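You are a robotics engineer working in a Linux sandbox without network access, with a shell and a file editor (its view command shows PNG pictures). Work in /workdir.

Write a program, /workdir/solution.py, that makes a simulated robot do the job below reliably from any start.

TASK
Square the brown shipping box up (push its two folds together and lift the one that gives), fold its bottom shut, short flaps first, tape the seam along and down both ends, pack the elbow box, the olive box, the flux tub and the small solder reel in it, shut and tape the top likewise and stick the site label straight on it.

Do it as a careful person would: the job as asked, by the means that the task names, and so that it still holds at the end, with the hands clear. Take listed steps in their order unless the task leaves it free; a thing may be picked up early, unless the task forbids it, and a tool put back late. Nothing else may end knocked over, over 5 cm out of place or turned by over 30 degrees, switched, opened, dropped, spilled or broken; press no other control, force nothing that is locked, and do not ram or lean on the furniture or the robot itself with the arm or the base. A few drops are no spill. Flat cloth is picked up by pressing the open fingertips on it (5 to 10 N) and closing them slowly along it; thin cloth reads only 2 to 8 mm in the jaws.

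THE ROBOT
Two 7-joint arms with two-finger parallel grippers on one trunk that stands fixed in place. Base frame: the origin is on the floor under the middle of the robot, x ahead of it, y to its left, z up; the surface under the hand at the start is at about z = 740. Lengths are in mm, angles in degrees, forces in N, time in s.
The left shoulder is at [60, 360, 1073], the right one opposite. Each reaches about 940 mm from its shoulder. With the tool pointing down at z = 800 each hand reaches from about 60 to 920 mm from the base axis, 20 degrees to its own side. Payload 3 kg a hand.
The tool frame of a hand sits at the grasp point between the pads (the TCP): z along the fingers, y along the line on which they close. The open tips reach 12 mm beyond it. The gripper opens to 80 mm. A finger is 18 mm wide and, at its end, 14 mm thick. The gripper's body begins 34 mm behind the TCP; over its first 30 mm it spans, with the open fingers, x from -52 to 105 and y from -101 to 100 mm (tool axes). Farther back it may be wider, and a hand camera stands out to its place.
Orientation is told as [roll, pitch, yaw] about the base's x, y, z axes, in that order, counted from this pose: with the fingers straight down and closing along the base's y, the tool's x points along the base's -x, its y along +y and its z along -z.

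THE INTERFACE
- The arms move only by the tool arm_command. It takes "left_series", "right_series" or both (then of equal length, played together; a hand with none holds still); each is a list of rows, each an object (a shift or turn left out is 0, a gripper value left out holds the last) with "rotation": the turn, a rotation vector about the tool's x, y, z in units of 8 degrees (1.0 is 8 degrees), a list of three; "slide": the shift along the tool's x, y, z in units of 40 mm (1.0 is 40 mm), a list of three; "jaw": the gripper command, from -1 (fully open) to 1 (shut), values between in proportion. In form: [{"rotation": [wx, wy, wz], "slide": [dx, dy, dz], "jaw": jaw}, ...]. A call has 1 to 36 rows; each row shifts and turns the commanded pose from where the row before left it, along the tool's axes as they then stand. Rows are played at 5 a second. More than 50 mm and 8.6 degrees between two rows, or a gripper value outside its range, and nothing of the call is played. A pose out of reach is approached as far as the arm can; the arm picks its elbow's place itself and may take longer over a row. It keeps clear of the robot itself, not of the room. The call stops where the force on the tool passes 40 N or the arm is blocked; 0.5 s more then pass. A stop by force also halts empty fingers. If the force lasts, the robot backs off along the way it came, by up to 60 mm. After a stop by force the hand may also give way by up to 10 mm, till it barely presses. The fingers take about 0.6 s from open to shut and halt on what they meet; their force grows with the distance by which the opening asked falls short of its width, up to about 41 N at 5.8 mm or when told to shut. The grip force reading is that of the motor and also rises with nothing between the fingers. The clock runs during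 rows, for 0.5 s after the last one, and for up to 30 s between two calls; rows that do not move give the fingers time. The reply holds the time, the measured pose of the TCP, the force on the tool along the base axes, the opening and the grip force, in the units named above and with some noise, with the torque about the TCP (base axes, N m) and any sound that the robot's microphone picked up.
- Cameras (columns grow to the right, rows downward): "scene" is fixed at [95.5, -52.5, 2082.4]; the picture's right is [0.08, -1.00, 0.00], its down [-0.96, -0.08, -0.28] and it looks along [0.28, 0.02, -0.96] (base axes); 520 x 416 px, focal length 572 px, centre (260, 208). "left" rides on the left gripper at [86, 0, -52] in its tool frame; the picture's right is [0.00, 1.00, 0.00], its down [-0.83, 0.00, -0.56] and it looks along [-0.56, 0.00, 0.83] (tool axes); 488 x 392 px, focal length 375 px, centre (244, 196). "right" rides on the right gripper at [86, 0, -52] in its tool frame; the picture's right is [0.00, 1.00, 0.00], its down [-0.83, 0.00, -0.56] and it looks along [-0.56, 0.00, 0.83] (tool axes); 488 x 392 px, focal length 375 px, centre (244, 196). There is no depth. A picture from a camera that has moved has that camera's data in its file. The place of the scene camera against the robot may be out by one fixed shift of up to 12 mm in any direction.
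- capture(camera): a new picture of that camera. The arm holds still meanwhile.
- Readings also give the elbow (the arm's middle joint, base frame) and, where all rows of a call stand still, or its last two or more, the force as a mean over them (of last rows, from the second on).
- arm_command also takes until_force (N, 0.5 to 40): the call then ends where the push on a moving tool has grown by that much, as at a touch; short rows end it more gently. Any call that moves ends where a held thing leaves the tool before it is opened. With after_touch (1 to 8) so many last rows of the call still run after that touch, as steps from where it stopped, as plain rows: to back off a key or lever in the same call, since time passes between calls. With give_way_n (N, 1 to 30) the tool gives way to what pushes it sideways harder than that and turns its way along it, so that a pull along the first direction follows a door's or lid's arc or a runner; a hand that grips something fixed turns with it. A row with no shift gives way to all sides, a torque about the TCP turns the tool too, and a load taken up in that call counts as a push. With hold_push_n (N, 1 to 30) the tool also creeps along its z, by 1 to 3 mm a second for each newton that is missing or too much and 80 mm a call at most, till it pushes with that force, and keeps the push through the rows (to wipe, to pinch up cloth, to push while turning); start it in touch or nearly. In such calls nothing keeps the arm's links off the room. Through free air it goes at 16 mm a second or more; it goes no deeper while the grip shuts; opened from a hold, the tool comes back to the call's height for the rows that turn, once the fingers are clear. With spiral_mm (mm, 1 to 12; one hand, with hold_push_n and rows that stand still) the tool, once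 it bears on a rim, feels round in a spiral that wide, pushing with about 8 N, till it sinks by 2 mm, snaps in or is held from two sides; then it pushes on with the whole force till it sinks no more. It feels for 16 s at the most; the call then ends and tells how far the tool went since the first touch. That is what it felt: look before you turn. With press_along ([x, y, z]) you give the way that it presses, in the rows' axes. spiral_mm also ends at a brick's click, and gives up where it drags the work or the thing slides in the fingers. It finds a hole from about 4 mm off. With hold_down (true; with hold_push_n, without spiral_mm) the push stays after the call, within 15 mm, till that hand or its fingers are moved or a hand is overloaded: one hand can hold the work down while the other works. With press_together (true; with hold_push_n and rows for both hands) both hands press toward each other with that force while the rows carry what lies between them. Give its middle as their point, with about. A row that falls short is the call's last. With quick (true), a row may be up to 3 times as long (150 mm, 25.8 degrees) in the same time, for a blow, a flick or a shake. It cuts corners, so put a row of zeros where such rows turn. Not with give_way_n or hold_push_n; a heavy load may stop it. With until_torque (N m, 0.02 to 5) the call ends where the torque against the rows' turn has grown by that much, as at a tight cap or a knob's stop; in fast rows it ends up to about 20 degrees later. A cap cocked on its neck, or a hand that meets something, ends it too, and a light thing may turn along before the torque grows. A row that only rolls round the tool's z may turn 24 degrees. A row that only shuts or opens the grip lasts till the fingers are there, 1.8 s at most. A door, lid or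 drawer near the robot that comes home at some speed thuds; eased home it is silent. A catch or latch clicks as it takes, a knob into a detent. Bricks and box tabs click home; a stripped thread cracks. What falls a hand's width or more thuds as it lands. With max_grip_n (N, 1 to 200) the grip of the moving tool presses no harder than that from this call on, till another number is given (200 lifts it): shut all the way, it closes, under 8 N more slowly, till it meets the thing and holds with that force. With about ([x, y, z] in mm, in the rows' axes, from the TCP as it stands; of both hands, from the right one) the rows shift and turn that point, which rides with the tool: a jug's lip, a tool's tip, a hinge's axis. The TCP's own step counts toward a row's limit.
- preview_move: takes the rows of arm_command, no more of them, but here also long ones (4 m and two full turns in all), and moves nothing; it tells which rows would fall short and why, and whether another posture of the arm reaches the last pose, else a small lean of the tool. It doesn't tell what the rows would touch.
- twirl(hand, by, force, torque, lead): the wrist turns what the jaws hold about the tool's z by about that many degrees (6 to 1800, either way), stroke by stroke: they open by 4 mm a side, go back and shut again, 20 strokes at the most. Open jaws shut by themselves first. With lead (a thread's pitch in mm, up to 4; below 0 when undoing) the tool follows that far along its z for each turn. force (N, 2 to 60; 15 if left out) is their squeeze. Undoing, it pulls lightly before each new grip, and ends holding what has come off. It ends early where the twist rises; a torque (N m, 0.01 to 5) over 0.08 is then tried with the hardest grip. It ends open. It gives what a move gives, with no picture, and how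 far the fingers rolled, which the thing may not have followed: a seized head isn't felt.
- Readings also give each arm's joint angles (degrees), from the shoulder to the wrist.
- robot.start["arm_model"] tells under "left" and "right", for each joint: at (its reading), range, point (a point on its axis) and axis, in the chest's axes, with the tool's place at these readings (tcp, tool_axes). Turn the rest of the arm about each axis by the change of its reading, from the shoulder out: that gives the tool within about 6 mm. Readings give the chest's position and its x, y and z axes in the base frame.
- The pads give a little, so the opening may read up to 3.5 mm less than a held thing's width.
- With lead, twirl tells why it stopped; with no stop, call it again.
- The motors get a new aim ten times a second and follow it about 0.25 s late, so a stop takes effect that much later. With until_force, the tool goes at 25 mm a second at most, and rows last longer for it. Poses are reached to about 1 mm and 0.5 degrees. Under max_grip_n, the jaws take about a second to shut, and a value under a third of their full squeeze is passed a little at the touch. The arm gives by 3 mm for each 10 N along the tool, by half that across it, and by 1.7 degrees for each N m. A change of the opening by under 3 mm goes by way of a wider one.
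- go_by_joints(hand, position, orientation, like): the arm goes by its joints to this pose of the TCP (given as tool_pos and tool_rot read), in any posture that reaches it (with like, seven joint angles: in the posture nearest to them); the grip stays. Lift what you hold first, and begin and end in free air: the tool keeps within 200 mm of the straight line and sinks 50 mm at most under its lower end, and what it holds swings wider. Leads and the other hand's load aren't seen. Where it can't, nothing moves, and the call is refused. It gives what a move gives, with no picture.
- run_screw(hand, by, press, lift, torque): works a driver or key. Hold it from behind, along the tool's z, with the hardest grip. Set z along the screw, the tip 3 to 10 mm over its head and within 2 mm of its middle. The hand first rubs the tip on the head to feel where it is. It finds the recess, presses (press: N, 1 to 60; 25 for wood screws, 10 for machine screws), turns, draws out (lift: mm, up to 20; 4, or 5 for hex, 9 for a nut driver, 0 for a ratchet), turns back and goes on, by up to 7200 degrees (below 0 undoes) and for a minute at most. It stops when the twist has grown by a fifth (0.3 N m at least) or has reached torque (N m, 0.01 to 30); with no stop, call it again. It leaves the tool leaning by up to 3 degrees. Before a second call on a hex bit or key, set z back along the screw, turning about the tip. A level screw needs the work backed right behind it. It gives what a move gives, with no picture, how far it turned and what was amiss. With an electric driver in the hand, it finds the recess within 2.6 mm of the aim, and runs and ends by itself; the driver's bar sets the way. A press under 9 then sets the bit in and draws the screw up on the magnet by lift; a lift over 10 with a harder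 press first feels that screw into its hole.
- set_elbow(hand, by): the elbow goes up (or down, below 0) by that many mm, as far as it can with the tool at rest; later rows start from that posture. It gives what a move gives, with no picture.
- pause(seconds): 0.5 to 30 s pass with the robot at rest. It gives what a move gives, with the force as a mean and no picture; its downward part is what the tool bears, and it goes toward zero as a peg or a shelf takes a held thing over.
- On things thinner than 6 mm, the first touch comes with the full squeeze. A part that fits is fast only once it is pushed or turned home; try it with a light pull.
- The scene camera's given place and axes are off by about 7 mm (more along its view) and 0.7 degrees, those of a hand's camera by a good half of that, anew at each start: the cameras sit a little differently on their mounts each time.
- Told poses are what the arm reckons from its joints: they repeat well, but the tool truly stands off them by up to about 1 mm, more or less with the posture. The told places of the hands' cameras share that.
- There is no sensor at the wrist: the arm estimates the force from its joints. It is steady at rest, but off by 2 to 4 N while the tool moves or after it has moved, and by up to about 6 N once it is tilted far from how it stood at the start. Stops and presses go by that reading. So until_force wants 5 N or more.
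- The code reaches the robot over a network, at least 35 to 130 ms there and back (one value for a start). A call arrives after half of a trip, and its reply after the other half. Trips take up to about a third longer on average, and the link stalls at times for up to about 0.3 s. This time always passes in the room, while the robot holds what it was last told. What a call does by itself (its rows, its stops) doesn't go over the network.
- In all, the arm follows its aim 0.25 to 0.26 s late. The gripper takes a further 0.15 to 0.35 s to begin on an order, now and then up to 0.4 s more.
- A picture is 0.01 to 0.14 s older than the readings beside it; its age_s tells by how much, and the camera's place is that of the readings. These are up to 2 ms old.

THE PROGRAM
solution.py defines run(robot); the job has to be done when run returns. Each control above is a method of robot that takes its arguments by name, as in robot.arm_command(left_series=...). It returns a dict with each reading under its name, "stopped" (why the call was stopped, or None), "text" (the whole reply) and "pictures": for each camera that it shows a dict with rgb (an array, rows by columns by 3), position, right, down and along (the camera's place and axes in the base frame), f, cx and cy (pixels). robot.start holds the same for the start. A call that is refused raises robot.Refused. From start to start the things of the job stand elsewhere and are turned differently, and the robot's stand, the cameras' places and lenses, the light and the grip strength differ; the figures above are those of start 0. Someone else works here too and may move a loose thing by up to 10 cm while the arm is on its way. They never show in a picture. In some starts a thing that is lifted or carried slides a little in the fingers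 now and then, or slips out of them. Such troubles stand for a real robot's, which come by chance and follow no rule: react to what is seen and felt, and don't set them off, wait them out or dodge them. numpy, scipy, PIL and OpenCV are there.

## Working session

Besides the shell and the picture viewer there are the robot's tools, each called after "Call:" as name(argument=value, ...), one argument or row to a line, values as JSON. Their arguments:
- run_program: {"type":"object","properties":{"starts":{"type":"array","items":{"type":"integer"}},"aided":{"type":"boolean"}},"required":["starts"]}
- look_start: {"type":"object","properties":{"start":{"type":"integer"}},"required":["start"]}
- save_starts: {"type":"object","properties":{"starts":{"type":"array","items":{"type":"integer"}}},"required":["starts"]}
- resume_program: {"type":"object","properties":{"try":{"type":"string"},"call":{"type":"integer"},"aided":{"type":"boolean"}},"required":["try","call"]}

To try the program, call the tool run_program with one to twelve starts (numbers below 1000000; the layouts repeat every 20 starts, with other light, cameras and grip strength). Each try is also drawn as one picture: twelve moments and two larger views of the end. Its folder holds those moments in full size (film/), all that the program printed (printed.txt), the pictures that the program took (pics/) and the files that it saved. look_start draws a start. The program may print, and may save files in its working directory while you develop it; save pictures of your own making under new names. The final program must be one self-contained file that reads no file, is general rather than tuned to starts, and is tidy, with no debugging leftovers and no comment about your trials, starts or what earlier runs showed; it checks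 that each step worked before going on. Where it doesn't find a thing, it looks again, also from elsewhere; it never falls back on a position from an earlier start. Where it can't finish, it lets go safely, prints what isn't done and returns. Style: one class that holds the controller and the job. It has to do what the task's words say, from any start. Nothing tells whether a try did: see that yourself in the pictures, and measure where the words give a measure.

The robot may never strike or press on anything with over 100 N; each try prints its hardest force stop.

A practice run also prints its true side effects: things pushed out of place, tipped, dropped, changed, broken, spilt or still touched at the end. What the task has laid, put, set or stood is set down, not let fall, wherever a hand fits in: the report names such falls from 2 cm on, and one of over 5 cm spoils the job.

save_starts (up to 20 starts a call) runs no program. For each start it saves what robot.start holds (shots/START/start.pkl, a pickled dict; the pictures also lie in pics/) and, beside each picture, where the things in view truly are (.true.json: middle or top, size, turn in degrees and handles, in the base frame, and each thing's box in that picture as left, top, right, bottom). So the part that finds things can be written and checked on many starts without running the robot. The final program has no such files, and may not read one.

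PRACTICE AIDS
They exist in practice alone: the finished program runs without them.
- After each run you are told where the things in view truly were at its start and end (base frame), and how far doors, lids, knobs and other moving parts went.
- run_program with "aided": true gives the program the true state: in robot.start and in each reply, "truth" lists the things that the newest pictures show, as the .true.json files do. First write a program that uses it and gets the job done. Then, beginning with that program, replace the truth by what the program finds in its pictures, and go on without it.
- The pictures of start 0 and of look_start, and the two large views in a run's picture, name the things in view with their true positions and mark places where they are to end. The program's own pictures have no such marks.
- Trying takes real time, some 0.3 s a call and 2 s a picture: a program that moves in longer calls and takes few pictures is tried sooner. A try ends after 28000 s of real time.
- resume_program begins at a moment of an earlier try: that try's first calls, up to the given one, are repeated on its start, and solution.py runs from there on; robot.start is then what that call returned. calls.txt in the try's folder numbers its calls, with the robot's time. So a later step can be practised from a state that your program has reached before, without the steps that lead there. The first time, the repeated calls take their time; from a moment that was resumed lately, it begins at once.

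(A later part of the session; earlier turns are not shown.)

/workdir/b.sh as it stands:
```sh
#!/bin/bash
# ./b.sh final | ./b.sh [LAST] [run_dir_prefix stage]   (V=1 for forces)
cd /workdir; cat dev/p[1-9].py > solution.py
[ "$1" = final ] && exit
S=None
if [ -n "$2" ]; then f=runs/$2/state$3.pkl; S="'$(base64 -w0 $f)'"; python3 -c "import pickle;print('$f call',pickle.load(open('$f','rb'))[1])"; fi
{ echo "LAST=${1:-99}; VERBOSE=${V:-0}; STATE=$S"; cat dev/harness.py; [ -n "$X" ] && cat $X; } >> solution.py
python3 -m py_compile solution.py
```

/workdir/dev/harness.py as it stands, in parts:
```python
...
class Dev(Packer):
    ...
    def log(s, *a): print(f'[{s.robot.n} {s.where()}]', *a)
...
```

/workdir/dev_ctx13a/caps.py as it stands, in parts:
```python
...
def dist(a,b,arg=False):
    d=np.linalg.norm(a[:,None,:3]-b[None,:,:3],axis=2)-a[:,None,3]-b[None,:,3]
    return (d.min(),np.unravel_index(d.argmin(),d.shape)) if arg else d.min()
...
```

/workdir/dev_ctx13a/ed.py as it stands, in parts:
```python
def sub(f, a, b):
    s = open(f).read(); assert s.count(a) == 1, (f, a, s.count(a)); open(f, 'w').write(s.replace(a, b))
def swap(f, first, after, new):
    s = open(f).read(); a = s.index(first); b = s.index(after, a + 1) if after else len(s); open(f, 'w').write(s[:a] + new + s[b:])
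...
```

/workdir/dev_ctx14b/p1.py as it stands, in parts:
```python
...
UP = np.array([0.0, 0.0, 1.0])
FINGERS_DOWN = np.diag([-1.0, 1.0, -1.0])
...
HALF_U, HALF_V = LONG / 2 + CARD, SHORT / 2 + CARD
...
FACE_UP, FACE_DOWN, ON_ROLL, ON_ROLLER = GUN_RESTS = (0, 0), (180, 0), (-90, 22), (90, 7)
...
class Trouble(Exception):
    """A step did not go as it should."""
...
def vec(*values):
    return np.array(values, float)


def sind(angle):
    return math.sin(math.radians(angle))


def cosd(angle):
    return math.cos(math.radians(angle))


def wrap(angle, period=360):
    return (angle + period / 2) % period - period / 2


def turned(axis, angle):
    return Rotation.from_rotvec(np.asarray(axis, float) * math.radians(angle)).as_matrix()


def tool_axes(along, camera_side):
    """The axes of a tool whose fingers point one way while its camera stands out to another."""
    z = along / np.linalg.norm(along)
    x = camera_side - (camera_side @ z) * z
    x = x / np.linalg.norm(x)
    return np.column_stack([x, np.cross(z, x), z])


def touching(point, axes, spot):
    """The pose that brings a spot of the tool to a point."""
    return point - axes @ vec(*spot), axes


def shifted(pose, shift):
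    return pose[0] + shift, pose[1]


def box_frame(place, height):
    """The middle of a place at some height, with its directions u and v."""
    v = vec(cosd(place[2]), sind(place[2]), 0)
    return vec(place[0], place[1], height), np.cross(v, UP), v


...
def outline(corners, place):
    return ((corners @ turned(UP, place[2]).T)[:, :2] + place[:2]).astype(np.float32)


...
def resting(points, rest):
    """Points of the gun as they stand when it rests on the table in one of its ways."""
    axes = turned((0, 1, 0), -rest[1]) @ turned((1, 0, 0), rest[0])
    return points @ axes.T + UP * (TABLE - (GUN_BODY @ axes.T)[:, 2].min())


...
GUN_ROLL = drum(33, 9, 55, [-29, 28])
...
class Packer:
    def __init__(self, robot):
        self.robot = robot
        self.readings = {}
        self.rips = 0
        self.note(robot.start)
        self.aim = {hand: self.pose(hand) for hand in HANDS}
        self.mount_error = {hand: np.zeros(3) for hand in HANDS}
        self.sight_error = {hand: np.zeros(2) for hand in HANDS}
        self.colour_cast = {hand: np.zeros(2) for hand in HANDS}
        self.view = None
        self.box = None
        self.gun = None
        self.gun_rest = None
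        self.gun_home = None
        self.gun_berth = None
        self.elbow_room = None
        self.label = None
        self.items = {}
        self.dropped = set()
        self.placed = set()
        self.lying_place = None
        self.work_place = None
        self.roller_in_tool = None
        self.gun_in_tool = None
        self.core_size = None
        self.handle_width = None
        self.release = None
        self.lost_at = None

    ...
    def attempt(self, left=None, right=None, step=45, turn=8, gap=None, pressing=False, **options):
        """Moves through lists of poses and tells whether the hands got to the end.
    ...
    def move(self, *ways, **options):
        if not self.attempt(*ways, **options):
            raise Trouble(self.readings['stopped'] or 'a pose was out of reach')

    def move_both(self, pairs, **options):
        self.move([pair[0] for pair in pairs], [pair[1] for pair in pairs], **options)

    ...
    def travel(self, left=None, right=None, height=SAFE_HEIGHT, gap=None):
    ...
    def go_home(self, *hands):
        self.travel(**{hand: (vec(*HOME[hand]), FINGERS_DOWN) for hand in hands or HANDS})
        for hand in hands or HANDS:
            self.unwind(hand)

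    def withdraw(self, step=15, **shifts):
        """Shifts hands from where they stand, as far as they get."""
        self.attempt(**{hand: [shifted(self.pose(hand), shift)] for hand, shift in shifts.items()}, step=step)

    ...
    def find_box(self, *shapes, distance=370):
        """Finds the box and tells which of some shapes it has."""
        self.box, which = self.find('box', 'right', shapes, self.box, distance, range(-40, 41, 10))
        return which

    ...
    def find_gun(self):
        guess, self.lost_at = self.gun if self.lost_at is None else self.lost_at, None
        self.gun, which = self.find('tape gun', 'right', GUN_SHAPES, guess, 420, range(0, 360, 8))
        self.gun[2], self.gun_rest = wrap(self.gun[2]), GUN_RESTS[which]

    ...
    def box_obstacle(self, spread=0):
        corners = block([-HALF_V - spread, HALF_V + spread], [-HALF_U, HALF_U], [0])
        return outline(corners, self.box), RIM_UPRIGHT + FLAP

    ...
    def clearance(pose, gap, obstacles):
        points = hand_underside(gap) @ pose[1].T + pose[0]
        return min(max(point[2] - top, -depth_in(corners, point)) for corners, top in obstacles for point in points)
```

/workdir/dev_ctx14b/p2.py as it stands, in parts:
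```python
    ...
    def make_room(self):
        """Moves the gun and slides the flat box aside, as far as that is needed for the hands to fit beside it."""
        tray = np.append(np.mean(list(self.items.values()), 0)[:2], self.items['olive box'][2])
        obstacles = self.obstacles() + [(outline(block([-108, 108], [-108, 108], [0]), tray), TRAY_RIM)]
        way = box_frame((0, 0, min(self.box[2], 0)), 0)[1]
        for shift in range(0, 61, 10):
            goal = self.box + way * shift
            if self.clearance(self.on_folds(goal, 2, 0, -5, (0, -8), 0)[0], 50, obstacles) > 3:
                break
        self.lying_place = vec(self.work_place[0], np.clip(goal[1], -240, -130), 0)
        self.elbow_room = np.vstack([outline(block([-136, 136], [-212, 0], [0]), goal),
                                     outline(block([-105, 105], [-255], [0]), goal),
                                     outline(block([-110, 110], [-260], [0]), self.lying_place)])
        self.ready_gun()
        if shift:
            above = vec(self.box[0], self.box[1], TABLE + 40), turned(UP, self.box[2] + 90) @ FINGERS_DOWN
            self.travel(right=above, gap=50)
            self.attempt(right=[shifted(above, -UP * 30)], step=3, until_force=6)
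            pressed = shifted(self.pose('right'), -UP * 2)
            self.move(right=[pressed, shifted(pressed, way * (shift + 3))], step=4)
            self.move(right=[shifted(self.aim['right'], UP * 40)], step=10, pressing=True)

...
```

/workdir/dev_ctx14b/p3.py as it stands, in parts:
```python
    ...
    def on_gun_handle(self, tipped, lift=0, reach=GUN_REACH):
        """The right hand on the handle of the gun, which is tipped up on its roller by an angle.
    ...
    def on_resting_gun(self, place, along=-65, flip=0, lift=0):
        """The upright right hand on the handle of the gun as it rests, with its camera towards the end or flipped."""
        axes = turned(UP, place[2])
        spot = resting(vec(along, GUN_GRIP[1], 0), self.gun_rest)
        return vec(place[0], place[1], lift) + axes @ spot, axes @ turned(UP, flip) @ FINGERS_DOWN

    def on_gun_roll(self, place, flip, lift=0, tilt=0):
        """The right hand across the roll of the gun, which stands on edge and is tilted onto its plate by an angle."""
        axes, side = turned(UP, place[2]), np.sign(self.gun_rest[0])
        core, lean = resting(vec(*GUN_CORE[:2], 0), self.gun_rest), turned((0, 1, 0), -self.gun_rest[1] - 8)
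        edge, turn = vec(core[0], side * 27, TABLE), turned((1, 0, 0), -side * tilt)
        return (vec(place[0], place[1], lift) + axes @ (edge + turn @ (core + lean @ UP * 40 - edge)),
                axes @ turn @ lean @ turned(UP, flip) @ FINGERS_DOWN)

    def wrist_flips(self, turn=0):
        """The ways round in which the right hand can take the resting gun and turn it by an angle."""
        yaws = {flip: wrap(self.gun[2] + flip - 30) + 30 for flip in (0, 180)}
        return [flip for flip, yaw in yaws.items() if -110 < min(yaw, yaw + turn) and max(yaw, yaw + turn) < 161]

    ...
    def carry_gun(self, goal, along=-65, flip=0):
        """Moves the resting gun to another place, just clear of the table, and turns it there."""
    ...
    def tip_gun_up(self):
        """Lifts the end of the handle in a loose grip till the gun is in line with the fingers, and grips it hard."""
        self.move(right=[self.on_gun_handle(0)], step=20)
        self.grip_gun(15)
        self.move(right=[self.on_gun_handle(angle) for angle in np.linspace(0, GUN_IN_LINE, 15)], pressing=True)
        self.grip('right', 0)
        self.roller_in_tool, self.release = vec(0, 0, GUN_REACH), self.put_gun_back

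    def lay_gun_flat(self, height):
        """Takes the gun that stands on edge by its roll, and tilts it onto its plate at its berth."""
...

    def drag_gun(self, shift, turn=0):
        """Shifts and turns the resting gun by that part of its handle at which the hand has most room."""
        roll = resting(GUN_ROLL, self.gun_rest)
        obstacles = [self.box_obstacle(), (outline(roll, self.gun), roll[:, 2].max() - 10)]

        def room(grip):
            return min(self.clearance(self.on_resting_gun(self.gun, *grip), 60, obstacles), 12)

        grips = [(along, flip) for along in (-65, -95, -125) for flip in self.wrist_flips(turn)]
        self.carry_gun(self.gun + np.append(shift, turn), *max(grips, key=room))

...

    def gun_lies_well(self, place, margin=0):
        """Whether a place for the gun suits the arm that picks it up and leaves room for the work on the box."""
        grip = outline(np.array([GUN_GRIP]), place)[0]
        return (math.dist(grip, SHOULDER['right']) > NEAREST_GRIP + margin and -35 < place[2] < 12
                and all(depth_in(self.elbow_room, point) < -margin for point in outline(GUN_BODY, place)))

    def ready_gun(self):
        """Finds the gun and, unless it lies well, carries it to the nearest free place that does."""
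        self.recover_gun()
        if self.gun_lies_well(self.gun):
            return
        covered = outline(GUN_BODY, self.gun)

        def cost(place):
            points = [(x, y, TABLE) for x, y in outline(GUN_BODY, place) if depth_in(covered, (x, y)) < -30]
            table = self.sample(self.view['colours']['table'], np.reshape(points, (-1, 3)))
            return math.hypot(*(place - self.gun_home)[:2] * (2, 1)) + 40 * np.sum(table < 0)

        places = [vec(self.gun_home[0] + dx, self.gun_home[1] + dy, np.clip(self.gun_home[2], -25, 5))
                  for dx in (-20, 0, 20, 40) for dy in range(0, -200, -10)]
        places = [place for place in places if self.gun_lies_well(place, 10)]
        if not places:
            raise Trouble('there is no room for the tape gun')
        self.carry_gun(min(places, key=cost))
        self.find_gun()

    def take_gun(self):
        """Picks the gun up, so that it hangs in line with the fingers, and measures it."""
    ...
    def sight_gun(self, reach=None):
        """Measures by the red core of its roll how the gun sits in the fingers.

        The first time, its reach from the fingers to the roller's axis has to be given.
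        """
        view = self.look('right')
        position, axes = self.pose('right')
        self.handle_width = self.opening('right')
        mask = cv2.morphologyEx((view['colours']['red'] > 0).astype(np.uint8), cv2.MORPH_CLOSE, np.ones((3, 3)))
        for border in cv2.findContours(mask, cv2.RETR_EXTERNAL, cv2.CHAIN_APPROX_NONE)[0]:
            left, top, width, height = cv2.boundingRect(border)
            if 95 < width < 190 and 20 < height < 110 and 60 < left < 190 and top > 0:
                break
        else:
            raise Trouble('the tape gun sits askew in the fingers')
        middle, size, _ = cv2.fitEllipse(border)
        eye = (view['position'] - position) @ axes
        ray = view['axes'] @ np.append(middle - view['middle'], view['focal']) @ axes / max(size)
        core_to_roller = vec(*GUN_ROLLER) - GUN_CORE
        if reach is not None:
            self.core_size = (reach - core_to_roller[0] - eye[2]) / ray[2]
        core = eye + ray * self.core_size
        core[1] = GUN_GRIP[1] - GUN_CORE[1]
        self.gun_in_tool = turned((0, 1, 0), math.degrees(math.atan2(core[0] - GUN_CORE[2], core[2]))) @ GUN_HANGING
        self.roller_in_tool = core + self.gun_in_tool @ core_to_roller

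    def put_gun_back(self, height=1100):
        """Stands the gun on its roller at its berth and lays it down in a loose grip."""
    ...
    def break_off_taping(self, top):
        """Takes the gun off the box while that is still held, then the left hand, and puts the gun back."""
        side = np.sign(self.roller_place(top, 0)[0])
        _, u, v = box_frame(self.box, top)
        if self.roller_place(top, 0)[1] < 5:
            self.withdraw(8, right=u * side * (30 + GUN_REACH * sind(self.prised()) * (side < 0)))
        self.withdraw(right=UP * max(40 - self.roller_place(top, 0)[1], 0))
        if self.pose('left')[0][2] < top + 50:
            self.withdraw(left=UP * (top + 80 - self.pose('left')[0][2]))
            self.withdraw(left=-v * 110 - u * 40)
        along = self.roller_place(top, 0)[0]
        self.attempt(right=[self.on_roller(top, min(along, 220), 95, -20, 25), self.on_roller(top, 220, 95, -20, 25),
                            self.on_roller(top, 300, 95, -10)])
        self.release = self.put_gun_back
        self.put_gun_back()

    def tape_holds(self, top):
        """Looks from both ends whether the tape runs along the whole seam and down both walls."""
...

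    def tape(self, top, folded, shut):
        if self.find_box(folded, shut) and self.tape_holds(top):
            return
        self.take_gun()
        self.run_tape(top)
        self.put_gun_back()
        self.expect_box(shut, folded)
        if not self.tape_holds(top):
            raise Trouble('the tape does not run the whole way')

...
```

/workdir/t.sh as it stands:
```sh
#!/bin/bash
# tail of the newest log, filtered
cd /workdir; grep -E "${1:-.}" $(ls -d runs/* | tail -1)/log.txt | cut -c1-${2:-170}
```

```bash
cd /workdir && cat dev/ed.py && python3 - <<'EOF'
exec(open('dev/ed.py').read())
# reach never shorter than first measured
sub(p3, '''        The first time, its reach from the fingers to the roller's axis has to be given.
''', '''        The first time, its reach from the fingers to the roller's axis has to be given. Later on it can only
        have slid outwards.
''')
sub(p3, '''            self.core_size = (reach - core_to_roller[0] - eye[2]) / ray[2]
        core = eye + ray * self.core_size
''', '''            self.core_depth = reach - core_to_roller[0] - eye[2]
            self.core_size = self.core_depth / ray[2]
        core = eye + ray * max(self.core_size, self.core_depth / ray[2])
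''')
sub(p1, '''        self.core_size = None
''', '''        self.core_size = None
        self.core_depth = None
''')
# break-off
sub(p3, '''            self.withdraw(left=UP * (top + 80 - self.pose('left')[0][2]))
''', '''            for height in (40, 95):
                self.withdraw(left=UP * (top + height - self.pose('left')[0][2]))
''')
# slide gun
swap(p3, '    def drag_gun(', '    def gun_lies_well(', '''    def slide_gun(self, shift):
        """Draws the gun along the table with the fingertips pressed on its roll."""
        roll = resting(GUN_ROLL, self.gun_rest)
        top = np.append(outline(roll, self.gun).mean(0), roll[:, 2].max())
        off_middle = 20 * (self.gun_rest in (FACE_UP, FACE_DOWN))
        poses = [touching(top, turned(UP, yaw) @ turned((0, 1, 0), -12) @ FINGERS_DOWN, (-off_middle, 0, 12))
                 for yaw in range(-90, 151, 15)]
        pose = max(poses, key=lambda pose: self.clearance(pose, 30, [self.box_obstacle()]))
        self.travel(right=shifted(pose, UP * 25), gap=30)
        self.attempt(right=[shifted(pose, -UP * 20)], step=3, until_force=6)
        pressed = shifted(self.pose('right'), -UP * 3)
        self.move(right=[pressed, shifted(pressed, np.append(shift, 0))], step=5)
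        self.move(right=[shifted(self.aim['right'], UP * 40)], step=10, pressing=True)
        self.gun = self.gun + np.append(shift, 0)

    def drag_gun(self, shift, turn=0):
        """Shifts and turns the resting gun by that part of its handle at which the hand has most room."""
        roll = resting(GUN_ROLL, self.gun_rest)
        obstacles = [self.box_obstacle(), (outline(roll, self.gun), roll[:, 2].max() - 10)]

        def room(grip):
            return min(self.clearance(self.on_resting_gun(self.gun, *grip), 60, obstacles), 12)

        grip = max(((along, flip) for along in (-65, -95, -125) for flip in self.wrist_flips(turn)), key=room)
        if room(grip) > 3:
            self.carry_gun(self.gun + np.append(shift, turn), *grip)
        else:
            self.slide_gun((0, 80 * np.sign(self.gun[1] - self.box[1])))

    def recover_gun(self):
        """Finds the gun and, if it has fallen, brings it back to its berth and lays it face up. Tells if it had."""
        for moves in range(9):
            self.find_gun()
            way_back, turn = (self.gun_berth - self.gun)[:2], wrap(self.gun_berth[2] - self.gun[2])
            astray = np.linalg.norm(way_back) > 120 or abs(turn) > 35
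            if self.gun_rest == FACE_UP and not astray:
                return moves > 0
            flat, side = self.gun_rest in (FACE_UP, FACE_DOWN), np.sign(self.gun[1] - self.box[1])
            past_box = self.gun[1] < self.box[1] - HALF_U - 40
            poses = [self.on_gun_handle(angle) for angle in (0, 20, 40)] if flat else [self.on_gun_roll(self.gun, 0)]
            cramped = min(self.clearance(pose, 60, [self.box_obstacle()]) for pose in poses) < 10
            if flat and astray and past_box:
                self.drag_gun(way_back, np.clip(turn, -90, 90))
            elif cramped or (flat and astray and side < 0):
                self.drag_gun((0, side * 80))
            elif flat:
                self.travel(right=self.on_gun_handle(0, 70), gap=60)
                self.tip_gun_up()
                self.put_gun_back(1100 if past_box else 1300)
            else:
                self.lay_gun_flat(900 if past_box else 1100)
        raise Trouble('the tape gun could not be laid straight')

''')
sub(p3, '''        """Finds the gun and, unless it lies well, carries it to the nearest free place that does."""
        self.recover_gun()
''', '''        """Unless the gun lies well, carries it to the nearest free place that does."""
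''')
sub(p2, '''        self.ready_gun()
''', '''        self.recover_gun()
        self.ready_gun()
''')
swap(p3, '    def tape(self', '        self.take_gun()', '''    def restore_box(self, top):
        """Slides the box back to the work place between both hands, if it has been pushed away. Tells if it had."""
        def beside(place, half, lift=0):
            middle, u, _ = box_frame(place, top - 22 + lift)
            return [touching(middle - side * u * half, tool_axes(side * u * sind(35) - UP * cosd(35), -side * u),
                             (-9, 0, 12)) for side in (1, -1)]

        if math.dist(self.box[:2], self.work_place[:2]) < 35 and abs(self.box[2]) < 12:
            return False
        self.go_home()
        self.travel(*beside(self.box, HALF_U + 25, 100), gap=80)
        self.move_both([beside(self.box, HALF_U + 25), beside(self.box, HALF_U + 8)], step=20)
        self.release = lambda: self.withdraw(5, left=vec(0, 25, 0), right=vec(0, -25, 0))
        self.move_both([beside(place, HALF_U - 5) for place in np.linspace(self.box, self.work_place, 5)],
                       step=5, pressing=True)
        self.box, self.release = self.work_place.copy(), None
        self.move_both([beside(self.box, HALF_U + 25), beside(self.box, HALF_U + 25, 100)], step=15, pressing=True)
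        self.go_home()
        return True

    def tape(self, top, folded, shut):
        taped = self.find_box(folded, shut)
        if self.recover_gun():
            self.find_box(folded, shut)
        if self.restore_box(top):
            self.find_box(folded, shut)
        if taped and self.tape_holds(top):
            return
''')
EOF
grep -n "self.box = \|self.box, self.release\|self.box\[:2\] +=" dev/p*.py; cat > dev/x.py <<'EOF'
_t = Dev.tape_bottom
def tape_bottom(s):
    if not hasattr(s, 'once'): s.once = 1; s.lost_at = vec(496.9, -474.4, 1304)
    _t(s)
Dev.tape_bottom = tape_bottom
for name in ('slide_gun', 'carry_gun', 'restore_box', 'lay_gun_flat'):
    def wrapper(s, *a, name=name, **k):
        s.log('>>', name, *a); return getattr(Packer, name)(s, *a, **k)
    setattr(Dev, name, wrapper)
EOF
V=1 X=dev/x.py ./b.sh 5 123_start174 4; sed -n 97,106p runs/123_start174/calls.txt | cut -c1-80
```

```text
def sub(f, a, b):
    s = open(f).read(); assert s.count(a) == 1, (f, a, s.count(a)); open(f, 'w').write(s.replace(a, b))
def swap(f, first, after, new):
    s = open(f).read(); a = s.index(first); b = s.index(after, a + 1) if after else len(s); open(f, 'w').write(s[:a] + new + s[b:])
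p1, p2, p3, p4, p5, p9 = (f'dev/p{i}.py' for i in (1, 2, 3, 4, 5, 9)); h = 'dev/harness.py'
dev/p1.py:236:        self.box = None
dev/p2.py:93:        self.box, self.release = self.lying_place, None
dev/p2.py:139:        self.box, self.release = goal, None
dev/p3.py:311:            self.box = np.append((pivot + v * across + turned(UP, turn) @ u * 66)[:2], self.box[2] + turn)
dev/p3.py:435:        self.box, self.release = self.work_place.copy(), None
dev/p4.py:73:        self.box[:2] += u[:2] * distance
runs/123_start174/state4.pkl call 81
97 241.6 s arm_command
98 242.8 s arm_command
99 243.5 s arm_command
100 245.7 s arm_command
101 247.4 s go_by_joints
102 253.2 s arm_command
103 254.7 s go_by_joints
104 258.8 s arm_command
105 258.9 s capture
106 261.4 s arm_command
```

```bash
cd /workdir && sed -i 's/self.work_place.copy(), None/self.work_place, None/' dev/p3.py && V=1 X=dev/x.py ./b.sh 5 123_start174 4
```

```text
runs/123_start174/state4.pkl call 81
```

Call:
resume_program(
  try="123_start174",
  call=103,
)

```text
start 174: the program ran to its end; ended at 1086 s after 374 calls; force stops 0; side effects: none; picture: runs/125_start174/film.png
truly, at the start (base frame, mm): brown shipping box middle [419.0, -34.0, 742.0], turned -92.0 degrees; elbow box middle [438.0, 371.0, 764.0], turned -73.0 degrees; brown shipping box inside top [375.0, -33.0, 828.0], turned -92.0 degrees; olive box middle [382.0, 251.0, 760.0], turned -73.0 degrees; flux tub middle [468.0, 275.0, 764.0], turned -73.0 degrees; small solder reel middle [351.0, 348.0, 759.0], turned -73.0 degrees; site label middle [599.0, 202.0, 815.0], turned -101.0 degrees; brown shipping box front top flap middle [513.0, -37.0, 742.0], turned to 0.0 degrees (shut 90.0, open 0.0); brown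 shipping box back top flap middle [508.0, -207.0, 752.0], turned to 0.0 degrees (shut 90.0, open 0.0); order tray middle [409.0, 314.0, 746.0], turned -73.0 degrees; brown shipping box left top flap middle [510.0, -2.0, 749.0], turned to 0.0 degrees (shut 90.0, open 0.0); brown shipping box back wall middle [414.0, -204.0, 752.0], turned to 178.0 degrees (shut 90.0, open 0.0); brown shipping box left wall middle [420.0, 1.0, 749.0], turned to 2.0 degrees (shut 90.0, open 0.0); label feeder middle [625.0, 197.0, 777.0], turned -101.0 degrees; brown shipping box left bottom flap middle [331.0, 3.0, 749.0], turned to 0.0 degrees (shut 90.0, open 0.0); brown shipping box front bottom flap middle [326.0, -32.0, 742.0], turned to 0.0 degrees (shut 90.0, open 0.0)
truly, at the end (base frame, mm): brown shipping box middle [400.0, -159.0, 876.0], turned -89.0 degrees; elbow box middle [438.0, 371.0, 764.0], turned -73.0 degrees; brown shipping box inside top [487.0, -157.0, 921.0], turned -89.0 degrees; olive box middle [382.0, 251.0, 760.0], turned -73.0 degrees; flux tub middle [468.0, 275.0, 764.0], turned -73.0 degrees; small solder reel middle [351.0, 348.0, 759.0], turned -73.0 degrees; site label middle [599.0, 202.0, 815.0], turned -101.0 degrees; brown shipping box right bottom flap middle [489.0, -237.0, 923.0], turned to 90.2 degrees (shut 90.0, open 0.0); brown shipping box right wall middle [489.0, -280.0, 876.0], turned to 88.9 degrees (shut 90.0, open 0.0); red tape gun middle [496.0, -520.0, 769.0], turned -15.0 degrees; brown shipping box front bottom flap middle [443.0, -158.0, 927.0], turned to 90.3 degrees (shut 90.0, open 0.0); order tray middle [409.0, 314.0, 746.0], turned -73.0 degrees; brown shipping box back bottom flap middle [530.0, -159.0, 927.0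], turned to 90.1 degrees (shut 90.0, open 0.0); label feeder middle [625.0, 197.0, 777.0], turned -101.0 degrees; brown shipping box right top flap middle [489.0, -280.0, 787.0], turned to 1.1 degrees (shut 90.0, open 0.0); brown shipping box left wall middle [485.0, -37.0, 876.0], turned to 88.9 degrees (shut 90.0, open 0.0)
truly, parts that move: brown shipping box front top flap turns from 90 (shut) to 0 (open) degrees: 0 at the start, -0.2 to 3.9 on the way, 0 at the end; brown shipping box back top flap turns from 90 (shut) to 0 (open) degrees: 0 at the start, -1 to 2.1 on the way, 1.6 at the end; brown shipping box left top flap turns from 90 (shut) to 0 (open) degrees: 0 at the start, 0 to 0 on the way, -0 at the end; brown shipping box back wall turns from 90 (shut) to 0 (open) degrees: 178 at the start, 49.4 to 178 on the way, 91.1 at the end; brown shipping box left wall turns from 90 (shut) to 0 (open) degrees: 2 at the start, 2 to 130.6 on the way, 88.9 at the end; brown shipping box left bottom flap turns from 90 (shut) to 0 (open) degrees: 0 at the start, 0 to 149 on the way, 90.1 at the end; brown shipping box front bottom flap turns from 90 (shut) to 0 (open) degrees: 0 at the start, 0 to 90.3 on the way, 90.3 at the end; brown shipping box back bottom flap turns from 90 (shut) to 0 (open) degrees: 0 at the start, 0 to 90.3 on the way, 90.1 at the end
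TROUBLE [179] what was held slipped out of the fingers tape_bottom:1740 tape_bottom:1386 tape:1380 put_gun_back:1145
TROUBLE [295] the tape does not run the whole way tape_bottom:1740 tape_bottom:1386 tape:1383
TROUBLE [372] the tape does not run the whole way tape_bottom:1740 tape_bottom:1386 tape:1383
TROUBLE [450] the tape does not run the whole way tape_bottom:1740 tape_bottom:1386 tape:1383
GAVE UP tape its bottom
```

```bash
cd /workdir && ./t.sh 'found|>>|TROUBLE|STOP|restore|slide|seam \[|snap|thud|reach' 200 | head -60; ls runs/125_start174/pics/*.png | xargs -n1 basename | tr '\n' ' '
```

```text
[85] found box [510.7 -65.   -2.1] 0
[89] found tape gun [ 462.7 -264.3  191.2] 0
[89 wrapper:1744] >> slide_gun (0, np.float64(-80.0))
[91 slide_gun:1025] STOP stopped in row 9 (right hand): touch [ 450.1  300.  1149.9] [ 431.6 -300.5  807.9]
[93 slide_gun:1028] F [ 1.  -0.8 -0.5] [-2.   1.6 -3.4] 80.0 29.8
[95] found tape gun [ 441.4 -318.2  211.1] 0
[95 wrapper:1744] >> slide_gun (0, np.float64(-80.0))
[97 slide_gun:1025] STOP stopped in row 10 (right hand): touch [ 450.   299.9 1149.9] [ 418.  -364.8  807.9]
[99 slide_gun:1028] F [ 0.7 -0.1 -1.3] [-2.2  2.9 -2.2] 80.0 29.8
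[101] found tape gun [ 426.9 -385.8  222.8] 0
[101 wrapper:1744] >> carry_gun [ 478.3 -484.1  -47.2] -65 180
[110] found tape gun [ 483.2 -482.5  313. ] 0
[112] found box [511.3 -64.9  -1.8] 0
[112 wrapper:1744] >> restore_box 929.0
[117 restore_box:1363] F [ 0.1 15.5  0.1] [ 1.4 -8.  -1.4] 80.0 79.8
[118 restore_box:1366] F [-1.7  1.   0.3] [-0.8  1.2 -1.3] 80.0 79.8
[121] found box [ 490.2 -157.2    0.7] 0
[121 wrapper:1744] >> carry_gun [ 478.3 -524.1  -18. ]
[129] found tape gun [ 479.1 -522.8  342.2] 0
[138 take_gun:1105] STOP stopped in row 10 (right hand): touch [ 448.5  298.9 1151.1] [ 544.  -561.6 1019.2]
[140 sight_gun:1697] gun reach 266.6 [-24.5  32.5 263.7] grip 29.9
[148 sight_gun:1697] gun reach None [-23.5  32.5 263.8] grip 30.2
[148 sight_seam:1699] seam [-8.5 -0.1  0. ] true None [ 481.7 -157.3    0.7]
[174 end_tape:1289] heard: snap
[174 end_tape:1289] roller [207.6 -45.  -37. ] [205.7 -44.9   0.5] 23.5 [-1.1  0.5 -4.8] [ 0.1  0.8 11.2] snap
[179 put_gun_back:1145] STOP stopped in row 5 (right hand): the held thing left the tool; the commanded pose is now the measured one [ 448.6  299.2 1151.2] [ 536.4 -560.8 1021.3]
TROUBLE [179] what was held slipped out of the fingers tape_bottom:1740 tape_bottom:1386 tape:1380 put_gun_back:1145
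[186] found box [ 488.5 -158.3    0.5] 1
[206] found tape gun [ 437.9 -476.   309.4] 2
[206 wrapper:1744] >> lay_gun_flat 900
[217] found tape gun [ 475.5 -521.4  288.2] 0
[217 wrapper:1744] >> carry_gun [ 479.1 -522.8  -17.8] -65 0
[225] found tape gun [ 482.4 -522.9  342.4] 0
[227] found box [ 488.6 -157.5   -0.1] 1
[227 wrapper:1744] >> restore_box 929.0
[243 take_gun:1105] STOP stopped in row 10 (right hand): touch [ 450.6  300.5 1149.6] [ 546.6 -561.5 1018.1]
[245 sight_gun:1697] gun reach 265.5 [-27.5  32.5 262.1] grip 29.8
[253 sight_gun:1697] gun reach None [-26.9  32.5 262.3] grip 29.8
[253 sight_seam:1699] seam [0. 0. 0.] true None [ 488.6 -157.5   -0.1]
[278 end_tape:1289] heard: snap
[278 end_tape:1289] roller [207.7 -45.  -37. ] [206.  -43.8  -1.1] 23.4 [-2.1  2.3 -5. ] [-2.   1.3 15.6] snap
[283 put_gun_back:1145] STOP stopped in row 8 (right hand): touch [ 449.3  299.8 1150.1] [ 541.4 -560.1 1012.4]
[289] found box [ 487.5 -157.5    0.3] 0
TROUBLE [295] the tape does not run the whole way tape_bottom:1740 tape_bottom:1386 tape:1383
[302] found box [ 488.6 -158.2    0.1] 1
[304] found tape gun [ 488.1 -521.   343.4] 0
[304 wrapper:1744] >> restore_box 929.0
[319 take_gun:1105] STOP stopped in row 11 (right hand): touch [ 450.4  299.5 1150. ] [ 552.2 -558.5 1017.8]
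[321 sight_gun:1697] gun reach 265.2 [-27.4  32.5 261.8] grip 29.6
[329 sight_gun:1697] gun reach None [-27.2  32.5 261.9] grip 30.4
[329 sight_seam:1699] seam [0. 0. 0.] true None [ 488.6 -158.2    0.1]
[355 end_tape:1289] heard: snap
[355 end_tape:1289] roller [206.5 -45.  -37. ] [206.9 -44.9  -0.2] 23.5 [-1.4  1.7 -4.7] [-0.5  0.2 14.3] snap
[360 put_gun_back:1145] STOP stopped in row 8 (right hand): touch [ 449.2  300.6 1148.6] [ 547.9 -557.7 1011.8]
[366] found box [ 488.7 -157.3    0.4] 0
TROUBLE [372] the tape does not run the whole way tape_bottom:1740 tape_bottom:1386 tape:1383
[379] found box [ 488.6 -156.9    0.1] 1
[381] found tape gun [ 495.  -519.7  344.3] 0
[381 wrapper:1744] >> restore_box 929.0
[396 take_gun:1105] STOP stopped in row 10 (right hand): touch [ 449.4  299.8 1148.7] [ 560.4 -556.  1018.7]
134_right.png 136_right.png 138_right.png 141_right.png 148_right.png 155_right.png 166_right.png 168_right.png 178_right.png 187_right.png 191_right.png 199_right.png 208_right.png 249_right.png 251_right.png 253_right.png 255_right.png 257_right.png 260_right.png 262_right.png 264_right.png 266_right.png 268_right.png 270_right.png 282_right.png 291_right.png 293_right.png 297_left.png 299_right.png 303_right.png 312_right.png 320_right.png 359_right.png 362_left.png 364_right.png 372_right.png 374_right.png 377_left.png 380_right.png 384_right.png 392_right.png 401_right.png 439_right.png 443_left.png 445_right.png 453_right.png 455_right.png 458_left.png 460_right.png 464_right.png 473_right.png 481_right.png 521_right.png 524_left.png 526_right.png 
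```

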